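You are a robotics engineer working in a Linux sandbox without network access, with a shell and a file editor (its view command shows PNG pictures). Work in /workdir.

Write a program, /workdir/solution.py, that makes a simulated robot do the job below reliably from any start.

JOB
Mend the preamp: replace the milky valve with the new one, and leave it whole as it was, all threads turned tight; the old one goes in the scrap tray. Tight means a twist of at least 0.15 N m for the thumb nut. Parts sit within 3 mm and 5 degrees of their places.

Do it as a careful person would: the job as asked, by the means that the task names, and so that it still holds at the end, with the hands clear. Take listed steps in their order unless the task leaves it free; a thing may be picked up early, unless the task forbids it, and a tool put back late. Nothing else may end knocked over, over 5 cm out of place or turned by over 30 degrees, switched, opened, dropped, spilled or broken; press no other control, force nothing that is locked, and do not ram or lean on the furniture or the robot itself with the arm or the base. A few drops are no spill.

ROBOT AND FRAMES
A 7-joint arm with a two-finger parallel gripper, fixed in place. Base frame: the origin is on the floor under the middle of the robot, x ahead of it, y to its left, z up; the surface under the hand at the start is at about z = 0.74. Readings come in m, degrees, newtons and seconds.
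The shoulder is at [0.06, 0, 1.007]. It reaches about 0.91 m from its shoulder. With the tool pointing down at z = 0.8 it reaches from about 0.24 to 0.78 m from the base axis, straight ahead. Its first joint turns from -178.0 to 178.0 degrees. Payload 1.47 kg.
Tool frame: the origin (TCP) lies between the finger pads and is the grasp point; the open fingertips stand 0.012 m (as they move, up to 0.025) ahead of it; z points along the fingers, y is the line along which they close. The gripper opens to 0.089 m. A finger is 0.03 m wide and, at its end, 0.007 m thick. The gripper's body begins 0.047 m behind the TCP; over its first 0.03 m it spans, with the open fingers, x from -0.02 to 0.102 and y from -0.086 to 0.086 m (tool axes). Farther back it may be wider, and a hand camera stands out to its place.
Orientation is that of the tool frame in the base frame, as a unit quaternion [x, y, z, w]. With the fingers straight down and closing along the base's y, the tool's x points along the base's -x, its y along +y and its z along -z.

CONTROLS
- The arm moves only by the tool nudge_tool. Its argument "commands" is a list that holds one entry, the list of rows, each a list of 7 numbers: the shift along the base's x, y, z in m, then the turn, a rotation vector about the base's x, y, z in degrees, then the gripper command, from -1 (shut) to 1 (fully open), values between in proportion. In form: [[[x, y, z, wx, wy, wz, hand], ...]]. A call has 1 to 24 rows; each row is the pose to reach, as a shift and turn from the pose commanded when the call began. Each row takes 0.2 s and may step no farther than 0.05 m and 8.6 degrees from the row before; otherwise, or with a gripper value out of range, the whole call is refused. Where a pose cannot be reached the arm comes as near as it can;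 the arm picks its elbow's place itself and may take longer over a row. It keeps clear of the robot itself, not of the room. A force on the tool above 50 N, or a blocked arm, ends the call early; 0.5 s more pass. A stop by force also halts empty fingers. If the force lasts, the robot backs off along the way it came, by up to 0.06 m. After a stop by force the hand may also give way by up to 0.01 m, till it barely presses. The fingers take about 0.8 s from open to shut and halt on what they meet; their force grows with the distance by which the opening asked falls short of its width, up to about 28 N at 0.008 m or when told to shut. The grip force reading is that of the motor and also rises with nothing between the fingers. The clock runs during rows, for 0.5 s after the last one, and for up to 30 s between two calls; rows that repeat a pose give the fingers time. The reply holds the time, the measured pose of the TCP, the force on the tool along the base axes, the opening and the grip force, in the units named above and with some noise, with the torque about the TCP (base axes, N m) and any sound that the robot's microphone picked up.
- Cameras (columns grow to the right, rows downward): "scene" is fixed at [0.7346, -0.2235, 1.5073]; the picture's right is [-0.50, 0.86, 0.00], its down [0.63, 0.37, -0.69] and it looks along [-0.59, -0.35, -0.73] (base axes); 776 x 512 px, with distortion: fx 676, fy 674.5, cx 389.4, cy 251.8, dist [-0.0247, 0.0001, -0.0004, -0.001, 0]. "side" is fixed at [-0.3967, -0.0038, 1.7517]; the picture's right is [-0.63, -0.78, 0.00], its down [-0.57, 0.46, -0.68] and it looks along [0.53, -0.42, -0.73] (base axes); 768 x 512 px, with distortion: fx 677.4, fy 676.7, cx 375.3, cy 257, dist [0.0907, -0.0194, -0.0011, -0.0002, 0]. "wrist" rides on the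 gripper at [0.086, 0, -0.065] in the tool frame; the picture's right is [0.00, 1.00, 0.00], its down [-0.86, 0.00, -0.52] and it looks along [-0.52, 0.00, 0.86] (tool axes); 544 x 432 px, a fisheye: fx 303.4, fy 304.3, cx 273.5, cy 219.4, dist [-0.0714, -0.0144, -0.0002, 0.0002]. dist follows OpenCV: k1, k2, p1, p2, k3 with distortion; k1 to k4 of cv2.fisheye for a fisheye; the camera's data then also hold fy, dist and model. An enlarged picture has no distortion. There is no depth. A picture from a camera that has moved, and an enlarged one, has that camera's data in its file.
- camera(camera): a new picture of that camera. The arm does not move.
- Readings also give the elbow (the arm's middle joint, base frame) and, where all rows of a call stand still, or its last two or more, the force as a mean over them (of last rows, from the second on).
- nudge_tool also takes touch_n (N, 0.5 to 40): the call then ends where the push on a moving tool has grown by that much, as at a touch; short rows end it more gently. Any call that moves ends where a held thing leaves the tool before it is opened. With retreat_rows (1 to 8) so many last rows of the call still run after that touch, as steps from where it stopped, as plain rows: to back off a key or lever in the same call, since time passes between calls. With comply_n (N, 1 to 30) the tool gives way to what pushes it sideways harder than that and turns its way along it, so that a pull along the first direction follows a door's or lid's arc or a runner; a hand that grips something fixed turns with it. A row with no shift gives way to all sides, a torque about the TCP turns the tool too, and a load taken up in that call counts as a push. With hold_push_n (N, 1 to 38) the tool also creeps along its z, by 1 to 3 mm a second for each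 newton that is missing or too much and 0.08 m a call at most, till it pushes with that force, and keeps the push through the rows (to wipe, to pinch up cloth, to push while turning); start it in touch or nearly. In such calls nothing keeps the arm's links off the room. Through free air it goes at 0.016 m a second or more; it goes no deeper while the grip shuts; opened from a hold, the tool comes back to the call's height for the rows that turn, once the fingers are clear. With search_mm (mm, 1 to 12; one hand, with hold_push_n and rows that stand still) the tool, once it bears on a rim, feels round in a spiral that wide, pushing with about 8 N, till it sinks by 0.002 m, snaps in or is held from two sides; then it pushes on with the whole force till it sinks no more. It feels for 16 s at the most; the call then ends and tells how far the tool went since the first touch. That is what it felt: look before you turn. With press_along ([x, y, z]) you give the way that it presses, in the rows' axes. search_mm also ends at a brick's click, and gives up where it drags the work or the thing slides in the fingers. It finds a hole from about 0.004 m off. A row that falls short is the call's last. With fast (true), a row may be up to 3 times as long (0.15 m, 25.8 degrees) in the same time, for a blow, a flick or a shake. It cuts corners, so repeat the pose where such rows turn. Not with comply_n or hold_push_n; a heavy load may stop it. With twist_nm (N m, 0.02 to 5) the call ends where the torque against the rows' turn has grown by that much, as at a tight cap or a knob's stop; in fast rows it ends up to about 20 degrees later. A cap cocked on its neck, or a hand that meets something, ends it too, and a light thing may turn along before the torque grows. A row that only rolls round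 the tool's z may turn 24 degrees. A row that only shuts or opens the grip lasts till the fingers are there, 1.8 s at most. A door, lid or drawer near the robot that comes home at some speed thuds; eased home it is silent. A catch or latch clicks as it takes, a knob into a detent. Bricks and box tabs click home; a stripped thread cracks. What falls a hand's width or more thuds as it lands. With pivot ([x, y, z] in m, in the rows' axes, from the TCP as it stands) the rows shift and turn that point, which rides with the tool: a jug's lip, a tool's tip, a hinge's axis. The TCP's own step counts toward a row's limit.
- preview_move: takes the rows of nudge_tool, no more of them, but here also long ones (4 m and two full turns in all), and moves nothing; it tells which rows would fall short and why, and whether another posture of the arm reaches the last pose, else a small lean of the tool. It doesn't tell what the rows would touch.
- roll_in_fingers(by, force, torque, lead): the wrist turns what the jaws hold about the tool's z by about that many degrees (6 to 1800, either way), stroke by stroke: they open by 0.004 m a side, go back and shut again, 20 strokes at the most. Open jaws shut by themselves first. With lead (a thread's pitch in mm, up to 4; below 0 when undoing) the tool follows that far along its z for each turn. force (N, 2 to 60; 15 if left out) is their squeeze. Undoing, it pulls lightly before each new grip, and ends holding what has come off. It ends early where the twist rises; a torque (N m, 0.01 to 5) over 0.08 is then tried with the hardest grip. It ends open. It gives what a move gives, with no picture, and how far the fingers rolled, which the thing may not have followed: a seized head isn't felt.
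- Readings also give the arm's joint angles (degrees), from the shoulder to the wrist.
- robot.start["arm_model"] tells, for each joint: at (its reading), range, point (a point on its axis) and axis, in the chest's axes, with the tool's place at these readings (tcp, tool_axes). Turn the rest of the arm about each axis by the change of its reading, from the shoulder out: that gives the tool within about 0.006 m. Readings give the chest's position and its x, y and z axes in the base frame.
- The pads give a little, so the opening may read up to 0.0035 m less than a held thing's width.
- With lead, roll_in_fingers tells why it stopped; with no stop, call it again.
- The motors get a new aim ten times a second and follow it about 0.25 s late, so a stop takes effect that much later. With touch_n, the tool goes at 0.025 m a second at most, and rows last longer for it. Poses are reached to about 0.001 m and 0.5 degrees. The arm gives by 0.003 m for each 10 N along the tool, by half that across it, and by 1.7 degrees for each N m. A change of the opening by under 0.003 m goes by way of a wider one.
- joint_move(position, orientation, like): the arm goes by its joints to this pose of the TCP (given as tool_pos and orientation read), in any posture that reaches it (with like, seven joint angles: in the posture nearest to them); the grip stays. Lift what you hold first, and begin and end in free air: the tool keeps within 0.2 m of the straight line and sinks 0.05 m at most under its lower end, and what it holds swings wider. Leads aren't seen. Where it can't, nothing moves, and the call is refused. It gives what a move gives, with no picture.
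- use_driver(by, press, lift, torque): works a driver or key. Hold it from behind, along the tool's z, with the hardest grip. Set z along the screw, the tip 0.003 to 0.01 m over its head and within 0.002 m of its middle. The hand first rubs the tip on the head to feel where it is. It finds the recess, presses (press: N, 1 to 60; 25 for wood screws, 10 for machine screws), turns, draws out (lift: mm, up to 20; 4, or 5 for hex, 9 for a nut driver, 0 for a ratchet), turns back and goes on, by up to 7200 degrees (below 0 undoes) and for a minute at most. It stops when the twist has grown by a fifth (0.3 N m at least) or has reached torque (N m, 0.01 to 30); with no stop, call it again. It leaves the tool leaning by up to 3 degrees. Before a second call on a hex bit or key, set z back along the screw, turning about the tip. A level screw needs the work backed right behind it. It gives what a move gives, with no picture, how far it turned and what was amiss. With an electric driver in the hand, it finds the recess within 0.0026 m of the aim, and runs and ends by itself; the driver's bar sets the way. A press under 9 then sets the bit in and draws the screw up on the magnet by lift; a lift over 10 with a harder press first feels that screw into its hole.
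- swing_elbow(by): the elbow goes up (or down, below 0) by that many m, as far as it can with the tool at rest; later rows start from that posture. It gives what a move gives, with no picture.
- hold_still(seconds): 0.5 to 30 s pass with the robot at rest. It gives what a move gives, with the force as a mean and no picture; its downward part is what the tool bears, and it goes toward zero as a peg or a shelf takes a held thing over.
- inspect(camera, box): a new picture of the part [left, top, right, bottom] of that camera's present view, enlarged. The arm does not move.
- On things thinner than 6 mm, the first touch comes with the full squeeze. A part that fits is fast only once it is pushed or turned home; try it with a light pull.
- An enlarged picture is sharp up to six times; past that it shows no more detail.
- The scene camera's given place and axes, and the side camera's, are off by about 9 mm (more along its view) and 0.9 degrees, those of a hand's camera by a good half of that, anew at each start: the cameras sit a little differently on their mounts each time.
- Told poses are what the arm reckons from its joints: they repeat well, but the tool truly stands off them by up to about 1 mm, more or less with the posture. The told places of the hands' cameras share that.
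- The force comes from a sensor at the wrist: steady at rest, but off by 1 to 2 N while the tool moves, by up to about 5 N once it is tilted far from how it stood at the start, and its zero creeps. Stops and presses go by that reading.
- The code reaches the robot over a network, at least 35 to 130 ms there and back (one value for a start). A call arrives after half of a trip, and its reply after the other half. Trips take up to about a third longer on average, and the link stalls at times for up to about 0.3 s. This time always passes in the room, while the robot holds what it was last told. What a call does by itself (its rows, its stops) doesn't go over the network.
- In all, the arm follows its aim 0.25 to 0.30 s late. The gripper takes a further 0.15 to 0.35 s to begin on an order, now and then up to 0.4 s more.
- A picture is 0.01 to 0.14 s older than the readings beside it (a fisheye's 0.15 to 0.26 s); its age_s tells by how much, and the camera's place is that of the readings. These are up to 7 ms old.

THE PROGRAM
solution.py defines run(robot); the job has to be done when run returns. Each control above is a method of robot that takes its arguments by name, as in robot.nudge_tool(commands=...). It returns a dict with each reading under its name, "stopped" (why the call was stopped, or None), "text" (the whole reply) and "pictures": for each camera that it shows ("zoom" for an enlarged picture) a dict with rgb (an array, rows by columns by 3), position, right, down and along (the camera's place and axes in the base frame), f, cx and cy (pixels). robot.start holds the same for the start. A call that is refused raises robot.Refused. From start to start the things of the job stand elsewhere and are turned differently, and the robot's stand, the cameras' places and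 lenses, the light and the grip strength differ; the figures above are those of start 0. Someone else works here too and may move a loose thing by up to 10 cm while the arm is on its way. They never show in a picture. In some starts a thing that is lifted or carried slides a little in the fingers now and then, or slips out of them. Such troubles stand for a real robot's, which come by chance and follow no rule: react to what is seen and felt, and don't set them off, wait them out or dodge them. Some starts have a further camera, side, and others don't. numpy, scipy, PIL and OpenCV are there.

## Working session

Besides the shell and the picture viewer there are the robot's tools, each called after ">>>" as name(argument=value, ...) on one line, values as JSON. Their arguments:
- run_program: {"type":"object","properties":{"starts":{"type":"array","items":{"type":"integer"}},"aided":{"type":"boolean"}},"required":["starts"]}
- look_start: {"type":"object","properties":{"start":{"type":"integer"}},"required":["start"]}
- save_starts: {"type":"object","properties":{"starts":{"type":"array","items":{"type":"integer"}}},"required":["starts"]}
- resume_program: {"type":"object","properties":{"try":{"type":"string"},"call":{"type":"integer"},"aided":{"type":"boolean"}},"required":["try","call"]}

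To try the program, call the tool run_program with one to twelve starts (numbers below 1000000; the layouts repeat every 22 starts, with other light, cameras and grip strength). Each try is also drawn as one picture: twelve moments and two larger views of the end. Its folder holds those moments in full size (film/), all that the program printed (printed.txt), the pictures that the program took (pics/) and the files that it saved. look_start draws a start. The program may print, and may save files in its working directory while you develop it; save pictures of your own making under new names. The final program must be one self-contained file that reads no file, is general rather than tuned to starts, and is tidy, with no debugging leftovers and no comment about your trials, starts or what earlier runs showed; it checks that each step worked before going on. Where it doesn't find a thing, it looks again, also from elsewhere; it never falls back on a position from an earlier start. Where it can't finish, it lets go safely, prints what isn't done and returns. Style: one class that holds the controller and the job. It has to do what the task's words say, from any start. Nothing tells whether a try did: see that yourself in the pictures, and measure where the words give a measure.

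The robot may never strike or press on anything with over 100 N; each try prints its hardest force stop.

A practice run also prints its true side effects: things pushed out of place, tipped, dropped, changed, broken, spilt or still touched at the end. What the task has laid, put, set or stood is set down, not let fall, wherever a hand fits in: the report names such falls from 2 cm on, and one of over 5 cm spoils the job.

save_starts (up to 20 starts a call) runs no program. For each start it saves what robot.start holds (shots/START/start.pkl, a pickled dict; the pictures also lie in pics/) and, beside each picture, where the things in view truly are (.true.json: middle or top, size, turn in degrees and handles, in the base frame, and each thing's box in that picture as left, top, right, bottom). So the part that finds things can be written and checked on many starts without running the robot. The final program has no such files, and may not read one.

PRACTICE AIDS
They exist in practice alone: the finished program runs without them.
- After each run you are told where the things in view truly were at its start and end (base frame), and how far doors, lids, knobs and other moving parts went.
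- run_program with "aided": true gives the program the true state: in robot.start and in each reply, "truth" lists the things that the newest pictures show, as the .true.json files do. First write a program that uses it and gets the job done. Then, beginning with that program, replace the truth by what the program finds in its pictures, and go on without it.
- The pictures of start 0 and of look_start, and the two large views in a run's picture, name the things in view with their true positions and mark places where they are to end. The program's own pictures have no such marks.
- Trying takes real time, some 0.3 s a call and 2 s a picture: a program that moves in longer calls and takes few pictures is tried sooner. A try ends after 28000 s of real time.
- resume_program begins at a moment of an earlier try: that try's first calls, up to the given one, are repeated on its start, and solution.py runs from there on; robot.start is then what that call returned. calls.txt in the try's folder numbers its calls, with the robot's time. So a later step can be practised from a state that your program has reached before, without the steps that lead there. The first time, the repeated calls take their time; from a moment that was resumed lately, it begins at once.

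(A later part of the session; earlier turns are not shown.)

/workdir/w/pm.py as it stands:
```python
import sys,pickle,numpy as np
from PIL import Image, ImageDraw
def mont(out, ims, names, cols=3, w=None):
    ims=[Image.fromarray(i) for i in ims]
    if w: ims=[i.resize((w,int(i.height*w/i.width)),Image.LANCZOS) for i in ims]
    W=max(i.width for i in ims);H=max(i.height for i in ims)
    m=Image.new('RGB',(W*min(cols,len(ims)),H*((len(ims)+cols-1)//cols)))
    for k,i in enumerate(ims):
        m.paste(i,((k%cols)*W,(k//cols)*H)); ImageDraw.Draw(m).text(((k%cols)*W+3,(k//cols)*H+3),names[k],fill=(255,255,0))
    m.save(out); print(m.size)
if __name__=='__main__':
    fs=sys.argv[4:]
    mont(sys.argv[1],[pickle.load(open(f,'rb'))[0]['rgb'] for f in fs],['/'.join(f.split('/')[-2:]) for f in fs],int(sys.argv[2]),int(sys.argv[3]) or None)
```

View /workdir/w/m.png

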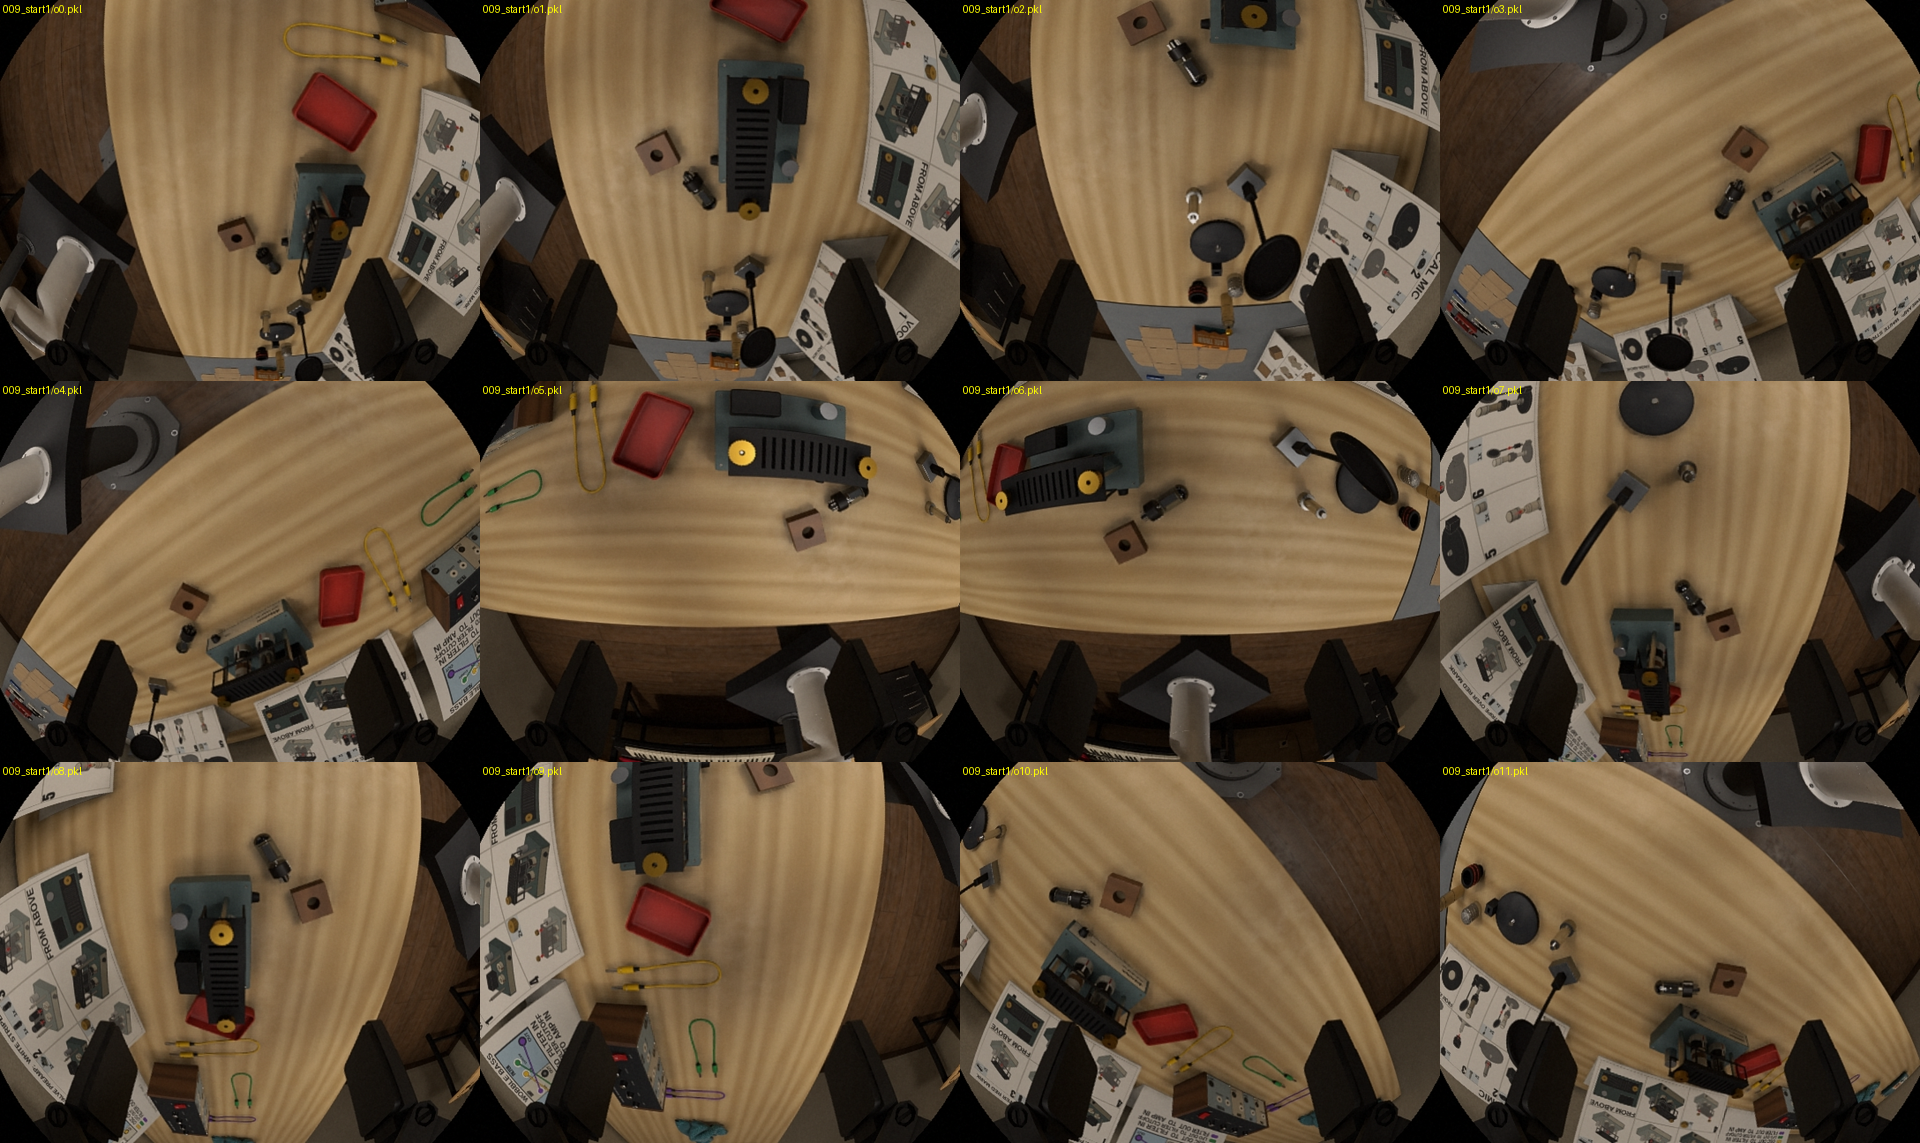

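>>> run_program(starts=[12,13,14,15,16,17,18,19,20,21], aided=true)

```text
start 12: the program ran to its end; ended at 142 s after 111 calls; force stops 0; side effects: none; picture: runs/010_start12/film.png
truly, at the start (base frame, m): valve guard middle [0.245, -0.506, 0.859], turned -180.0 degrees; thumb nut middle [0.313, -0.506, 0.892], turned -180.0 degrees; thumb nut middle [0.177, -0.506, 0.892], turned -180.0 degrees; valve middle [0.271, -0.506, 0.828], turned -180.0 degrees; new valve middle [0.225, -0.341, 0.782], turned 19.0 degrees; milky valve middle [0.219, -0.506, 0.828], turned -180.0 degrees; scrap tray top [0.435, -0.549, 0.744], turned -175.0 degrees; pop shield middle [-0.08, -0.535, 0.869], turned -130.0 degrees; valve holder middle [0.029, -0.465, 0.751], turned 150.0 degrees; preamp gain knob middle [0.181, -0.463, 0.764], turned to -140.0 degrees (shut -140.0, open 140.0); stand stem middle [-0.11, -0.445, 0.78], turned 180.0 degrees; shield holder middle [-0.08, -0.535, 0.752], turned -130.0 degrees; valve preamp middle [0.245, -0.53, 0.817], turned -180.0 degrees
truly, at the end (base frame, m): valve guard middle [0.245, -0.506, 0.859], turned -180.0 degrees; thumb nut middle [0.313, -0.506, 0.892], turned -180.0 degrees; thumb nut middle [0.177, -0.506, 0.892], turned -180.0 degrees; valve middle [0.271, -0.506, 0.828], turned -180.0 degrees; new valve middle [0.225, -0.341, 0.782], turned 19.0 degrees; milky valve middle [0.219, -0.506, 0.828], turned -180.0 degrees; scrap tray top [0.435, -0.549, 0.744], turned -175.0 degrees; preamp gain knob middle [0.181, -0.463, 0.764], turned to -140.0 degrees (shut -140.0, open 140.0); valve preamp middle [0.245, -0.53, 0.817], turned -180.0 degrees; valve holder middle [0.029, -0.465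, 0.751], turned 150.0 degrees; scrap tray middle [0.435, -0.549, 0.754], turned -175.0 degrees; pop shield middle [-0.08, -0.535, 0.869], turned -130.0 degrees; stand stem middle [-0.11, -0.445, 0.78], turned 180.0 degrees; shield holder middle [-0.08, -0.535, 0.752], turned -130.0 degrees; yellow synth lead middle [0.551, -0.515, 0.743]; yellow synth plug middle [0.538, -0.633, 0.747], turned -176.0 degrees
truly, parts that move: preamp gain knob turns from -140 (shut) to 140 (open) degrees: -140 at the start, -140 to -140 on the way, -140 at the end; red power switch turns from -14 (shut) to 14 (open) degrees: -14 at the start, -14 to -14 on the way, -14 at the end
real 57.64648485183716 49.0
real 101.78400707244873 71.2
    grip 98.0 in tool [-0.0003 -0.0002  0.0264] 19.0 0 open 0.0285 None None
    let go 107.2 in tool [-0.0001 -0.      0.0271] 19.0 0 open 0.0502 None None
    grip 114.7 in tool [-0.0005 -0.0001  0.0264] 19.0 0 open 0.0285 None None
    let go 124.1 in tool [-0.0009  0.0003  0.0273] 19.0 0 open 0.0502 None None
    grip 131.4 in tool [ 0.0005 -0.0003  0.0262] 19.0 0 open 0.0285 None None
    let go 140.6 in tool [ 0.0007 -0.0004  0.0274] 19.0 0 open 0.0502 None None
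real 192.04276394844055 141.7

start 13: the program ran to its end; ended at 122 s after 108 calls; force stops 0; side effects: none; picture: runs/010_start13/film.png
truly, at the start (base frame, m): valve guard middle [0.195, -0.556, 0.859], turned -180.0 degrees; thumb nut middle [0.263, -0.556, 0.892], turned -180.0 degrees; thumb nut middle [0.127, -0.556, 0.892], turned -180.0 degrees; valve middle [0.221, -0.556, 0.828], turned -180.0 degrees; new valve middle [0.069, -0.395, 0.782], turned -92.0 degrees; milky valve middle [0.169, -0.556, 0.828], turned -180.0 degrees; scrap tray top [0.396, -0.514, 0.744], turned 0.0 degrees; pop shield middle [-0.13, -0.585, 0.869], turned -130.0 degrees; stand stem middle [-0.16, -0.495, 0.78], turned 180.0 degrees; valve holder middle [0.021, -0.576, 0.751], turned -175.0 degrees; shield holder middle [-0.13, -0.585, 0.752], turned -130.0 degrees; preamp gain knob middle [0.131, -0.513, 0.764], turned to -140.0 degrees (shut -140.0, open 140.0); stand base middle [-0.278, -0.54, 0.758], turned -180.0 degrees; valve preamp middle [0.195, -0.58, 0.817], turned -180.0 degrees
truly, at the end (base frame, m): valve guard middle [0.195, -0.556, 0.859], turned -180.0 degrees; thumb nut middle [0.263, -0.556, 0.892], turned -180.0 degrees; thumb nut middle [0.127, -0.556, 0.892], turned -180.0 degrees; valve middle [0.221, -0.556, 0.828], turned -180.0 degrees; new valve middle [0.068, -0.397, 0.782], turned -92.0 degrees; milky valve middle [0.169, -0.556, 0.828], turned -180.0 degrees; scrap tray top [0.396, -0.514, 0.744], turned 0.0 degrees; preamp gain knob middle [0.131, -0.513, 0.764], turned to -140.0 degrees (shut -140.0, open 140.0); valve holder middle [0.021, -0.576, 0.751], turned -175.0 degrees; valve preamp middle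 [0.195, -0.58, 0.817], turned -180.0 degrees; stand stem middle [-0.16, -0.495, 0.78], turned 180.0 degrees; pop shield middle [-0.13, -0.585, 0.869], turned -130.0 degrees; shield holder middle [-0.13, -0.585, 0.752], turned -130.0 degrees; scrap tray middle [0.396, -0.514, 0.754], turned 0.0 degrees; stand base middle [-0.278, -0.54, 0.758], turned -180.0 degrees; leaflet middle [0.182, -0.801, 0.873], turned -167.0 degrees
truly, parts that move: preamp gain knob turns from -140 (shut) to 140 (open) degrees: -140 at the start, -140 to -140 on the way, -140 at the end; red power switch turns from -14 (shut) to 14 (open) degrees: -14 at the start, -14 to -14 on the way, -14 at the end
real 46.45940279960632 32.9
real 90.10388517379761 53.7
    grip 80.6 in tool [-0.0005 -0.0002  0.0261] -92.0 0 open 0.0288 None None
    let go 89.6 in tool [-0.0005  0.0002  0.0272] -92.0 0 open 0.0497 None None
    grip 96.2 in tool [-0.0004  0.0006  0.0258] -92.0 0 open 0.0288 None None
    let go 104.9 in tool [-0.0008 -0.0002  0.0265] -92.0 0 open 0.0497 None None
    grip 112.0 in tool [-0.0007 -0.0003  0.0259] -92.0 0 open 0.0288 None None
    let go 120.8 in tool [-0.0006  0.0003  0.0267] -92.0 0 open 0.0497 None None
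real 181.14724850654602 121.8

start 14: the program ran to its end; ended at 92 s after 80 calls; force stops 0; side effects: none; picture: runs/010_start14/film.png
truly, at the start (base frame, m): valve guard middle [0.496, -0.432, 0.859], turned -135.0 degrees; thumb nut middle [0.544, -0.384, 0.892], turned -135.0 degrees; thumb nut middle [0.447, -0.48, 0.892], turned -135.0 degrees; valve middle [0.514, -0.414, 0.828], turned -135.0 degrees; new valve middle [0.378, -0.599, 0.782], turned -35.0 degrees; milky valve middle [0.477, -0.451, 0.828], turned -135.0 degrees; scrap tray top [0.64, -0.342, 0.744], turned -134.0 degrees
truly, at the end (base frame, m): valve guard middle [0.496, -0.432, 0.859], turned -135.0 degrees; thumb nut middle [0.544, -0.384, 0.892], turned -135.0 degrees; thumb nut middle [0.447, -0.48, 0.892], turned -135.0 degrees; valve middle [0.514, -0.414, 0.828], turned -135.0 degrees; new valve middle [0.508, -0.739, 0.756], turned -41.0 degrees; milky valve middle [0.477, -0.451, 0.828], turned -135.0 degrees; scrap tray top [0.64, -0.342, 0.744], turned -134.0 degrees; pop shield middle [0.286, -0.682, 0.869], turned -85.0 degrees; valve holder middle [0.322, -0.539, 0.751], turned -99.0 degrees; shield holder middle [0.286, -0.682, 0.752], turned -85.0 degrees; preamp gain knob middle [0.42, -0.447, 0.764], turned to -140.0 degrees (shut -140.0, open 140.0); stand stem middle [0.201, -0.64, 0.78], turned -135.0 degrees; valve preamp middle [0.513, -0.449, 0.817], turned -135.0 degrees; stand base middle [0.15, -0.755, 0.758], turned -135.0 degrees; leaflet middle [0.711, -0.625, 0.873], turned -116.0 degrees; leaflet middle [0.363, -0.964, 0.873], turned -135.0 degrees
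truly, parts that move: red power switch turns from -14 (shut) to 14 (open) degrees: -14 at the start, -14 to -14 on the way, -14 at the end; desktop synth cutoff knob turns from -140 (shut) to 140 (open) degrees: 75 at the start, 75 to 75 on the way, 75 at the end; preamp gain knob turns from -140 (shut) to 140 (open) degrees: -140 at the start, -140 to -140 on the way, -140 at the end
real 46.06287479400635 31.5
real 87.84843826293945 52.3
    grip 80.3 in tool [-0.0003 -0.0008  0.0263] -35.0 0 open 0.0289 None None
    let go 90.4 in tool [-0.0144 -0.001   0.0281] -35.0 19 open 0.0497 None None
real 143.45121121406555 92.2

start 15: the program ran to its end; ended at 120 s after 104 calls; force stops 0; side effects: none; picture: runs/010_start15/film.png
truly, at the start (base frame, m): valve guard middle [0.556, 0.095, 0.859], turned -90.0 degrees; thumb nut middle [0.556, 0.163, 0.892], turned -90.0 degrees; thumb nut middle [0.556, 0.027, 0.892], turned -90.0 degrees; valve middle [0.556, 0.121, 0.828], turned -90.0 degrees; new valve middle [0.494, -0.13, 0.782], turned 104.0 degrees; milky valve middle [0.556, 0.069, 0.828], turned -90.0 degrees; scrap tray top [0.559, 0.291, 0.744], turned -81.0 degrees; scrap tray middle [0.559, 0.291, 0.754], turned -81.0 degrees
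truly, at the end (base frame, m): valve guard middle [0.556, 0.095, 0.859], turned -90.0 degrees; thumb nut middle [0.556, 0.163, 0.892], turned -90.0 degrees; thumb nut middle [0.556, 0.027, 0.892], turned -90.0 degrees; valve middle [0.556, 0.121, 0.828], turned -90.0 degrees; new valve middle [0.368, -0.078, 0.756], turned 59.0 degrees; milky valve middle [0.556, 0.069, 0.828], turned -90.0 degrees; scrap tray top [0.559, 0.291, 0.744], turned -81.0 degrees; pop shield middle [0.585, -0.23, 0.869], turned -40.0 degrees; preamp gain knob middle [0.513, 0.031, 0.764], turned to -140.0 degrees (shut -140.0, open 140.0); stand stem middle [0.495, -0.26, 0.78], turned -90.0 degrees; valve holder middle [0.606, -0.092, 0.751], turned -73.0 degrees; shield holder middle [0.585, -0.23, 0.752], turned -40.0 degrees; valve preamp middle [0.58, 0.095, 0.817], turned -90.0 degrees; stand base middle [0.54, -0.378, 0.758], turned -90.0 degrees
truly, parts that move: red power switch turns from -14 (shut) to 14 (open) degrees: -14 at the start, -14 to -14 on the way, -14 at the end; desktop synth cutoff knob turns from -140 (shut) to 140 (open) degrees: 75 at the start, 75 to 75 on the way, 75 at the end; desktop synth volume knob turns from -140 (shut) to 140 (open) degrees: -60 at the start, -60 to -60 on the way, -60 at the end; preamp gain knob turns from -140 (shut) to 140 (open) degrees: -140 at the start, -140 to -140 on the way, -140 at the end
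real 46.68554496765137 31.9
real 90.3408555984497 52.5
    grip 79.8 in tool [-0.0004 -0.0011  0.0261] 104.0 0 open 0.0283 None None
    let go 88.7 in tool [-0.0002 -0.0001  0.0272] 104.0 0 open 0.0499 None None
    grip 95.3 in tool [0.0002 0.0001 0.0257] 105.0 0 open 0.0283 None None
    let go 105.7 in tool [ 0.0001 -0.0004  0.0292] 105.0 0 open 0.0499 None None
    grip 113.8 in tool [ 0.0001 -0.0008  0.0258] 105.0 0 open 0.0283 None None
clock: 117.0
tool_pos: [0.3972, -0.1008, 0.9302]
orientation: [0.609, 0.793, 0.001, 0.002]
ft_force: [0.3, 0.1, 0.0]
moment: [-0.01, 0.05, -0.01]
opening: 0.0
grip_force: 11.5
joint angles: [-13.4, -20.6, -3.1, 143.9, -1.3, 56.4, -120.5]
elbow: [0.0069, 0.0101, 1.2998]
joints allow a turn about the tool's z of: [350.0, -60.0]
chest position: [0.0, -0.0002, 1.0069]
chest axes: [[1.0, 0.0, 0.0001], [0.0, 1.0, 0.0], [-0.0001, 0.0, 1.0]]
heard: thud
    lost 117.0 in tool [ 0.0299 -0.023   0.1741] 59.0 92 open 0.0 None thud
real 173.79158210754395 117.0

start 16: the program ran to its end; ended at 95 s after 80 calls; force stops 0; side effects: none; picture: runs/010_start16/film.png
truly, at the start (base frame, m): valve guard middle [0.556, 0.095, 0.859], turned -90.0 degrees; thumb nut middle [0.556, 0.163, 0.892], turned -90.0 degrees; thumb nut middle [0.556, 0.027, 0.892], turned -90.0 degrees; valve middle [0.556, 0.121, 0.828], turned -90.0 degrees; new valve middle [0.484, -0.152, 0.782], turned -136.0 degrees; milky valve middle [0.556, 0.069, 0.828], turned -90.0 degrees; scrap tray top [0.545, 0.293, 0.744], turned -63.0 degrees; pop shield middle [0.585, -0.23, 0.869], turned -40.0 degrees; preamp gain knob middle [0.513, 0.031, 0.764], turned to -140.0 degrees (shut -140.0, open 140.0); valve preamp middle [0.58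, 0.095, 0.817], turned -90.0 degrees; stand stem middle [0.495, -0.26, 0.78], turned -90.0 degrees; valve holder middle [0.667, -0.071, 0.751], turned -78.0 degrees; shield holder middle [0.585, -0.23, 0.752], turned -40.0 degrees
truly, at the end (base frame, m): valve guard middle [0.556, 0.095, 0.859], turned -90.0 degrees; thumb nut middle [0.556, 0.163, 0.892], turned -90.0 degrees; thumb nut middle [0.556, 0.027, 0.892], turned -90.0 degrees; valve middle [0.556, 0.121, 0.828], turned -90.0 degrees; new valve middle [0.475, -0.219, 0.756], turned 167.0 degrees; milky valve middle [0.556, 0.069, 0.828], turned -90.0 degrees; scrap tray top [0.545, 0.293, 0.744], turned -63.0 degrees; pop shield middle [0.585, -0.23, 0.869], turned -40.0 degrees; stand stem middle [0.495, -0.26, 0.78], turned -90.0 degrees; shield holder middle [0.585, -0.23, 0.752], turned -40.0 degrees; preamp gain knob middle [0.513, 0.031, 0.764], turned to -140.0 degrees (shut -140.0, open 140.0); valve holder middle [0.667, -0.071, 0.751], turned -78.0 degrees; stand base middle [0.54, -0.378, 0.758], turned -90.0 degrees; valve preamp middle [0.58, 0.095, 0.817], turned -90.0 degrees; leaflet middle [0.839, -0.375, 0.873], turned -90.0 degrees
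truly, parts that move: preamp gain knob turns from -140 (shut) to 140 (open) degrees: -140 at the start, -140 to -140 on the way, -140 at the end; red power switch turns from -14 (shut) to 14 (open) degrees: -14 at the start, -14 to -14 on the way, -14 at the end; desktop synth cutoff knob turns from -140 (shut) to 140 (open) degrees: 75 at the start, 75 to 75 on the way, 75 at the end; desktop synth volume knob turns from -140 (shut) to 140 (open) degrees: -60 at the start, -60 to -60 on the way, -60 at the end
real 46.516093015670776 34.8
real 90.11676621437073 56.4
    grip 84.7 in tool [-0.0006  0.0002  0.0259] -136.0 0 open 0.0288 None None
    let go 94.1 in tool [-0.011  -0.0066  0.0272] -138.0 15 open 0.0496 None None
real 142.5159776210785 95.1

start 17: the program ran to its end; ended at 136 s after 110 calls; force stops 0; side effects: none; picture: runs/010_start17/film.png
truly, at the start (base frame, m): valve guard middle [0.248, -0.609, 0.859], turned -135.0 degrees; thumb nut middle [0.296, -0.561, 0.892], turned -135.0 degrees; thumb nut middle [0.2, -0.657, 0.892], turned -135.0 degrees; valve middle [0.267, -0.59, 0.828], turned -135.0 degrees; new valve middle [0.045, -0.647, 0.782], turned 118.0 degrees; milky valve middle [0.23, -0.627, 0.828], turned -135.0 degrees; scrap tray top [0.391, -0.516, 0.744], turned -124.0 degrees
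truly, at the end (base frame, m): valve guard middle [0.248, -0.609, 0.859], turned -135.0 degrees; thumb nut middle [0.296, -0.561, 0.892], turned -135.0 degrees; thumb nut middle [0.2, -0.657, 0.892], turned -135.0 degrees; valve middle [0.267, -0.59, 0.828], turned -135.0 degrees; new valve middle [0.046, -0.648, 0.782], turned 110.0 degrees; milky valve middle [0.23, -0.627, 0.828], turned -135.0 degrees; scrap tray top [0.391, -0.516, 0.744], turned -124.0 degrees; preamp gain knob middle [0.173, -0.624, 0.764], turned to -140.0 degrees (shut -140.0, open 140.0); pop shield middle [0.039, -0.859, 0.869], turned -85.0 degrees; stand stem middle [-0.046, -0.817, 0.78], turned -135.0 degrees; shield holder middle [0.039, -0.859, 0.752], turned -85.0 degrees; valve preamp middle [0.265, -0.626, 0.817], turned -135.0 degrees; valve holder middle [0.19, -0.812, 0.751], turned -127.0 degrees; stand base middle [-0.098, -0.932, 0.758], turned -135.0 degrees; scrap tray middle [0.391, -0.516, 0.754], turned -124.0 degrees; leaflet middle [0.472, -0.801, 0.873], turned -129.0 degrees
truly, parts that move: red power switch turns from -14 (shut) to 14 (open) degrees: -14 at the start, -14 to -14 on the way, -14 at the end; desktop synth cutoff knob turns from -140 (shut) to 140 (open) degrees: 75 at the start, 75 to 75 on the way, 75 at the end; desktop synth volume knob turns from -140 (shut) to 140 (open) degrees: -60 at the start, -60 to -60 on the way, -60 at the end; preamp gain knob turns from -140 (shut) to 140 (open) degrees: -140 at the start, -140 to -140 on the way, -140 at the end
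real 59.29642581939697 47.1
real 102.098477602005 67.8
    grip 91.8 in tool [0.0001 0.0001 0.0258] 118.0 0 open 0.0288 None None
    let go 101.1 in tool [ 0.0002 -0.0003  0.0271] 110.0 0 open 0.0499 None None
    grip 107.8 in tool [-0.0012 -0.0004  0.0259] 110.0 1 open 0.0285 None None
    let go 119.0 in tool [-0.0012  0.0008  0.026 ] 110.0 0 open 0.0505 None None
    grip 126.3 in tool [-0.0004 -0.0011  0.0259] 110.0 0 open 0.0285 None None
    let go 135.3 in tool [-0.0003 -0.0005  0.0259] 110.0 0 open 0.0499 None None
real 189.07814574241638 136.3

start 18: the program ran to its end; ended at 66 s after 61 calls; force stops 0; side effects: none; picture: runs/010_start18/film.png
truly, at the start (base frame, m): valve guard middle [0.496, -0.432, 0.859], turned -135.0 degrees; thumb nut middle [0.544, -0.384, 0.892], turned -135.0 degrees; thumb nut middle [0.447, -0.48, 0.892], turned -135.0 degrees; valve middle [0.514, -0.414, 0.828], turned -135.0 degrees; new valve middle [0.464, -0.583, 0.782], turned -31.0 degrees; milky valve middle [0.477, -0.451, 0.828], turned -135.0 degrees; scrap tray top [0.605, -0.26, 0.744], turned -126.0 degrees; scrap tray middle [0.605, -0.26, 0.754], turned -126.0 degrees
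truly, at the end (base frame, m): valve guard middle [0.496, -0.432, 0.859], turned -135.0 degrees; thumb nut middle [0.544, -0.384, 0.892], turned -135.0 degrees; thumb nut middle [0.447, -0.48, 0.892], turned -135.0 degrees; valve middle [0.514, -0.414, 0.828], turned -135.0 degrees; new valve middle [0.464, -0.583, 0.782], turned -31.0 degrees; milky valve middle [0.477, -0.451, 0.828], turned -135.0 degrees; scrap tray top [0.605, -0.26, 0.744], turned -126.0 degrees; pop shield middle [0.286, -0.682, 0.869], turned -85.0 degrees; preamp gain knob middle [0.42, -0.447, 0.764], turned to -140.0 degrees (shut -140.0, open 140.0); valve holder middle [0.372, -0.527, 0.751], turned -165.0 degrees; valve preamp middle [0.513, -0.449, 0.817], turned -135.0 degrees; shield holder middle [0.286, -0.682, 0.752], turned -85.0 degrees; stand stem middle [0.201, -0.64, 0.78], turned -135.0 degrees; leaflet middle [0.75, -0.626, 0.873], turned -145.0 degrees; scrap tray middle [0.605, -0.26, 0.754], turned -126.0 degrees
truly, parts that move: red power switch turns from -14 (shut) to 14 (open) degrees: -14 at the start, -14 to -14 on the way, -14 at the end; desktop synth cutoff knob turns from -140 (shut) to 140 (open) degrees: 75 at the start, 75 to 75 on the way, 75 at the end; preamp gain knob turns from -140 (shut) to 140 (open) degrees: -140 at the start, -140 to -140 on the way, -140 at the end
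real 49.25469660758972 33.1
real 93.1960027217865 53.4

start 19: the program ran to its end; ended at 106 s after 93 calls; force stops 0; side effects: none; picture: runs/010_start19/film.png
truly, at the start (base frame, m): valve guard middle [0.496, -0.361, 0.859], turned -135.0 degrees; thumb nut middle [0.544, -0.313, 0.892], turned -135.0 degrees; thumb nut middle [0.448, -0.41, 0.892], turned -135.0 degrees; valve middle [0.514, -0.343, 0.828], turned -135.0 degrees; new valve middle [0.392, -0.483, 0.782], turned 45.0 degrees; milky valve middle [0.477, -0.38, 0.828], turned -135.0 degrees; scrap tray top [0.632, -0.261, 0.744], turned -138.0 degrees
truly, at the end (base frame, m): valve guard middle [0.496, -0.361, 0.859], turned -135.0 degrees; thumb nut middle [0.544, -0.313, 0.892], turned -135.0 degrees; thumb nut middle [0.448, -0.41, 0.892], turned -135.0 degrees; valve middle [0.514, -0.343, 0.828], turned -135.0 degrees; new valve middle [0.4, -0.539, 0.758], turned 11.0 degrees; milky valve middle [0.477, -0.38, 0.828], turned -135.0 degrees; scrap tray top [0.632, -0.261, 0.744], turned -138.0 degrees; preamp gain knob middle [0.42, -0.376, 0.764], turned to -140.0 degrees (shut -140.0, open 140.0); pop shield middle [0.286, -0.612, 0.869], turned -85.0 degrees; valve preamp middle [0.513, -0.378, 0.817], turned -135.0 degrees; valve holder middle [0.39, -0.329, 0.751], turned -161.0 degrees; shield holder middle [0.286, -0.612, 0.752], turned -85.0 degrees; stand stem middle [0.201, -0.569, 0.78], turned -135.0 degrees; leaflet middle [0.691, -0.503, 0.873], turned -131.0 degrees; stand base middle [0.15, -0.685, 0.758], turned -135.0 degrees; scrap tray middle [0.632, -0.261, 0.754], turned -138.0 degrees
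truly, parts that move: red power switch turns from -14 (shut) to 14 (open) degrees: -14 at the start, -14 to -14 on the way, -14 at the end; desktop synth cutoff knob turns from -140 (shut) to 140 (open) degrees: 75 at the start, 75 to 75 on the way, 75 at the end; preamp gain knob turns from -140 (shut) to 140 (open) degrees: -140 at the start, -140 to -140 on the way, -140 at the end
real 47.45446705818176 34.4
real 91.35125017166138 55.8
    grip 78.9 in tool [-0.0005  0.      0.0258] 45.0 1 open 0.0285 None None
    let go 88.4 in tool [-0.     -0.      0.0257] 45.0 0 open 0.0505 None None
    grip 95.2 in tool [-0.0003  0.0006  0.026 ] 44.0 1 open 0.0285 None None
    let go 104.9 in tool [-0.0011 -0.0064  0.0267] 44.0 9 open 0.0505 None None
real 159.69113612174988 105.9

start 20: the program ran to its end; ended at 134 s after 108 calls; force stops 0; side effects: none; picture: runs/010_start20/film.png
truly, at the start (base frame, m): valve guard middle [0.195, -0.506, 0.859], turned -180.0 degrees; thumb nut middle [0.263, -0.506, 0.892], turned -180.0 degrees; thumb nut middle [0.127, -0.506, 0.892], turned -180.0 degrees; valve middle [0.221, -0.506, 0.828], turned -180.0 degrees; new valve middle [0.001, -0.522, 0.782], turned -140.0 degrees; milky valve middle [0.169, -0.506, 0.828], turned -180.0 degrees; scrap tray top [0.381, -0.44, 0.744], turned 158.0 degrees; scrap tray middle [0.381, -0.44, 0.754], turned 158.0 degrees; preamp gain knob middle [0.131, -0.463, 0.764], turned to -140.0 degrees (shut -140.0, open 140.0); valve preamp middle [0.195, -0.53, 0.817], turned -180.0 degrees
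truly, at the end (base frame, m): valve guard middle [0.195, -0.506, 0.859], turned -180.0 degrees; thumb nut middle [0.263, -0.506, 0.892], turned -180.0 degrees; thumb nut middle [0.127, -0.506, 0.892], turned -180.0 degrees; valve middle [0.221, -0.506, 0.828], turned -180.0 degrees; new valve middle [0.001, -0.523, 0.782], turned -141.0 degrees; milky valve middle [0.169, -0.506, 0.828], turned -180.0 degrees; scrap tray top [0.381, -0.44, 0.744], turned 158.0 degrees; pop shield middle [-0.13, -0.535, 0.869], turned -130.0 degrees; valve holder middle [0.036, -0.613, 0.751], turned 152.0 degrees; shield holder middle [-0.13, -0.535, 0.752], turned -130.0 degrees; preamp gain knob middle [0.131, -0.463, 0.764], turned to -140.0 degrees (shut -140.0, open 140.0); stand stem middle [-0.16, -0.445, 0.78], turned 180.0 degrees; valve preamp middle [0.195, -0.53, 0.817], turned -180.0 degrees; stand base middle [-0.278, -0.49, 0.758], turned -180.0 degrees; leaflet middle [0.241, -0.787, 0.873], turned 176.0 degrees; leaflet middle [-0.275, -0.789, 0.873], turned 180.0 degrees
truly, parts that move: preamp gain knob turns from -140 (shut) to 140 (open) degrees: -140 at the start, -140 to -140 on the way, -140 at the end; red power switch turns from -14 (shut) to 14 (open) degrees: -14 at the start, -14 to -14 on the way, -14 at the end; desktop synth cutoff knob turns from -140 (shut) to 140 (open) degrees: 75 at the start, 75 to 75 on the way, 75 at the end
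real 50.76785159111023 36.6
real 93.51056003570557 60.0
    grip 89.0 in tool [-0.0001  0.0002  0.0262] -140.0 0 open 0.0284 None None
    let go 98.4 in tool [-0.0001 -0.0003  0.0262] -140.0 1 open 0.05 None None
    grip 106.7 in tool [ 0.     -0.0003  0.0261] -141.0 1 open 0.0288 None None
    let go 116.4 in tool [0.0005 0.001  0.027 ] -141.0 0 open 0.0504 None None
    grip 123.2 in tool [-0.0005  0.      0.026 ] -141.0 0 open 0.0284 None None
    let go 132.6 in tool [ 0.0001 -0.0003  0.0259] -141.0 0 open 0.05 None None
real 177.10557651519775 133.6

start 21: the program ran to its end; ended at 126 s after 108 calls; force stops 0; side effects: none; picture: runs/010_start21/film.png
truly, at the start (base frame, m): valve guard middle [0.531, -0.326, 0.859], turned -135.0 degrees; thumb nut middle [0.579, -0.278, 0.892], turned -135.0 degrees; thumb nut middle [0.483, -0.374, 0.892], turned -135.0 degrees; valve middle [0.549, -0.308, 0.828], turned -135.0 degrees; new valve middle [0.45, -0.242, 0.782], turned -110.0 degrees; milky valve middle [0.513, -0.344, 0.828], turned -135.0 degrees; scrap tray top [0.648, -0.19, 0.744], turned -122.0 degrees
truly, at the end (base frame, m): valve guard middle [0.531, -0.326, 0.859], turned -135.0 degrees; thumb nut middle [0.579, -0.278, 0.892], turned -135.0 degrees; thumb nut middle [0.483, -0.374, 0.892], turned -135.0 degrees; valve middle [0.549, -0.308, 0.828], turned -135.0 degrees; new valve middle [0.449, -0.243, 0.782], turned -111.0 degrees; milky valve middle [0.513, -0.344, 0.828], turned -135.0 degrees; scrap tray top [0.648, -0.19, 0.744], turned -122.0 degrees; preamp gain knob middle [0.456, -0.341, 0.764], turned to -140.0 degrees (shut -140.0, open 140.0); valve preamp middle [0.548, -0.343, 0.817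], turned -135.0 degrees; scrap tray middle [0.648, -0.19, 0.754], turned -122.0 degrees; valve holder middle [0.441, -0.465, 0.751], turned -162.0 degrees; yellow synth lead middle [0.754, -0.116, 0.743]; pop shield middle [0.322, -0.576, 0.869], turned -85.0 degrees; stand stem middle [0.237, -0.534, 0.78], turned -135.0 degrees; shield holder middle [0.322, -0.576, 0.752], turned -85.0 degrees; yellow synth plug middle [0.829, -0.209, 0.747], turned -131.0 degrees
truly, parts that move: red power switch turns from -14 (shut) to 14 (open) degrees: -14 at the start, -14 to -14 on the way, -14 at the end; desktop synth cutoff knob turns from -140 (shut) to 140 (open) degrees: 75 at the start, 75 to 75 on the way, 75 at the end; preamp gain knob turns from -140 (shut) to 140 (open) degrees: -140 at the start, -140 to -140 on the way, -140 at the end
real 49.87130427360535 34.1
real 92.04295706748962 55.6
    grip 83.1 in tool [-0.0004  0.0001  0.0269] -110.0 0 open 0.0288 None None
    let go 92.3 in tool [ 0.0002 -0.0007  0.027 ] -110.0 0 open 0.0504 None None
    grip 99.6 in tool [-0.0004  0.      0.0258] -111.0 1 open 0.0288 None None
    let go 108.7 in tool [-0.0014  0.0005  0.0265] -111.0 0 open 0.0504 None None
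    grip 115.9 in tool [-0.0002  0.0001  0.027 ] -111.0 0 open 0.0288 None None
    let go 125.3 in tool [-0.0002 -0.0005  0.027 ] -111.0 0 open 0.0504 None None
real 172.84309005737305 126.4
```

```bash
cd /workdir; mkdir -p d; for i in $(seq 0 21); do ln -sfn ../runs/$( [ $i -lt 12 ] && echo 009 || echo 010 )_start$i d/$i; done; python3 w/pm.py w/m.png 6 330 d/{0..21}/o8.pkl
```

```text
(1980, 1048)
```

View /workdir/w/m.png

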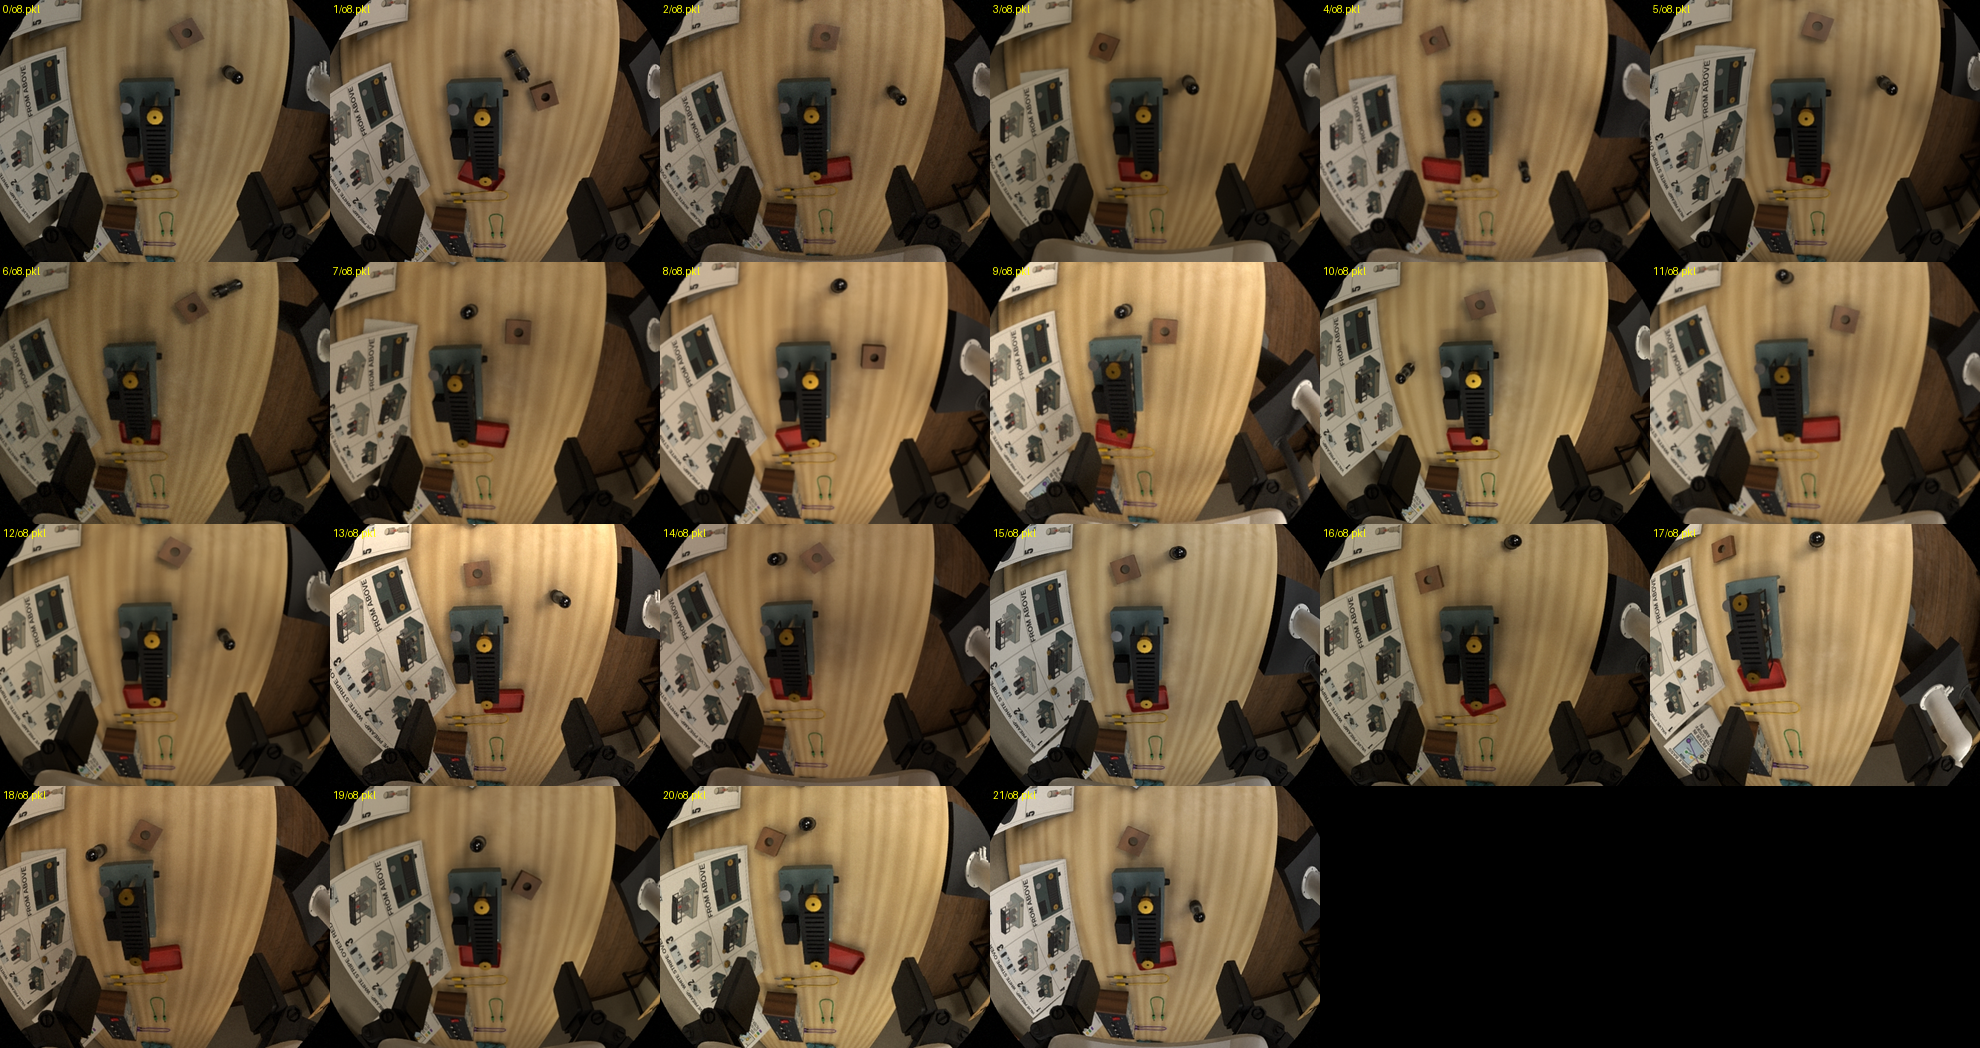

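```bash
cd /workdir; python3 w/pm.py w/m.png 5 390 d/1/v1z.pkl d/6/v0z.pkl d/10/v1.pkl d/10/v1z.pkl d/10/o11.pkl d/14/v0z.pkl d/14/v2z.pkl d/14/w0z.pkl d/14/h0.pkl d/14/h0z.pkl d/19/h0z.pkl d/19/h1z.pkl d/16/h0z.pkl d/3/lost.pkl d/15/lost.pkl; ls runs/007_start0/*.pkl runs/008_start0/*.pkl runs/006_start0/*.pkl runs/005_start0/*.pkl | xargs -n1 basename | tr '\n' ' '
```

```text
(1950, 1170)
g0.pkl g1.pkl g2.pkl g2s.pkl g3.pkl g4.pkl m0.pkl m0s.pkl m0z.pkl nut-1.pkl nut1.pkl g0.pkl g1.pkl g2.pkl g2s.pkl g3.pkl g4.pkl m0.pkl m0s.pkl m0z.pkl nut-1.pkl nut1.pkl a0.pkl a0s.pkl a1.pkl a1s.pkl a1z.pkl a2.pkl s0.pkl s0w.pkl s1.pkl v0.pkl v1.pkl v2.pkl v3.pkl v3s.pkl g0.pkl 
```

View /workdir/w/m.png

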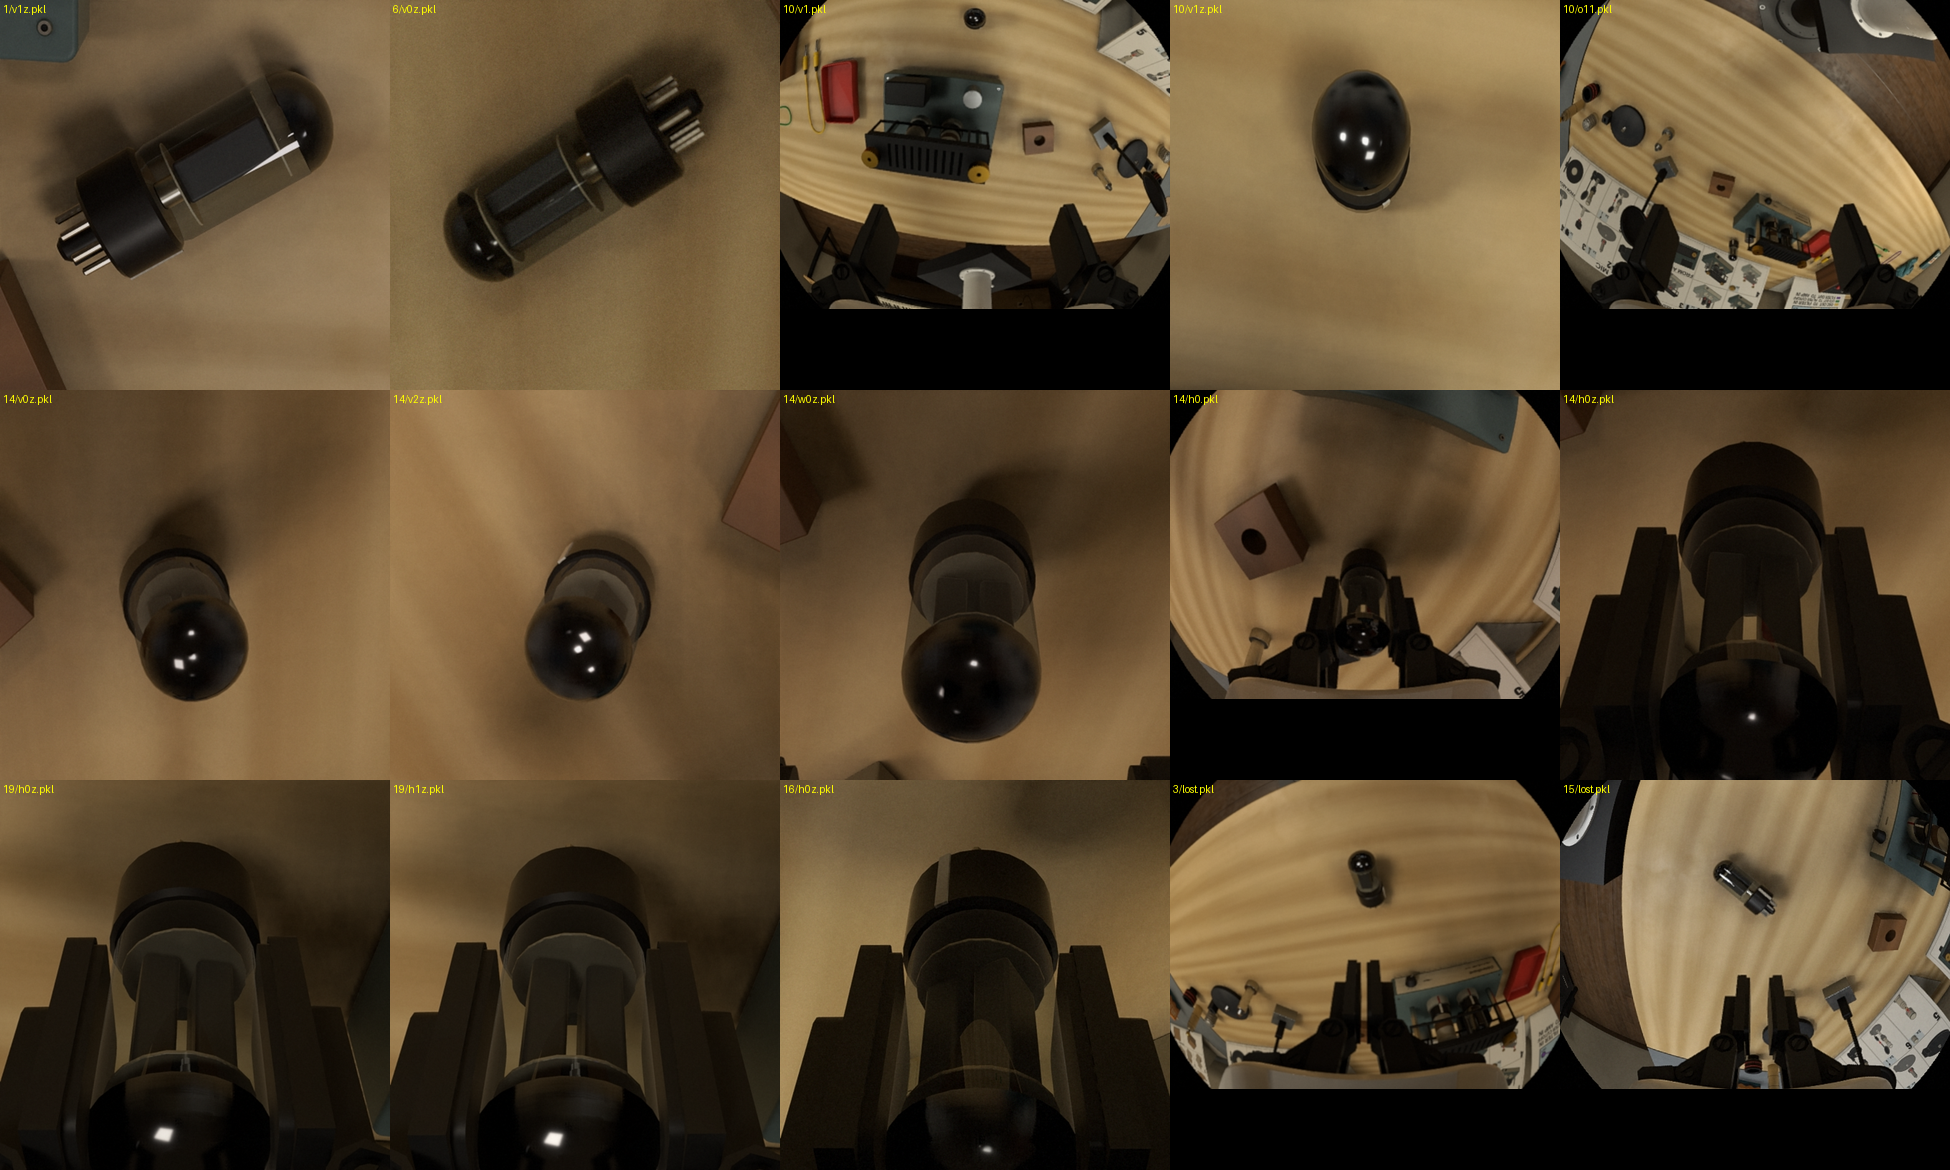

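```bash
cd /workdir; python3 w/pm.py w/m.png 6 325 d/14/c0z.pkl d/14/c2z.pkl d/13/c3z.pkl d/6/c4z.pkl d/9/c6z.pkl d/17/c7z.pkl runs/006_start0/{nut1,nut-1,g0,g1,g2,g3,g4,m0,m0z}.pkl runs/007_start0/{s0,s0w,s1,v1,v3,a0,a1,a1z,a2}.pkl
```

```text
(1950, 1300)
```

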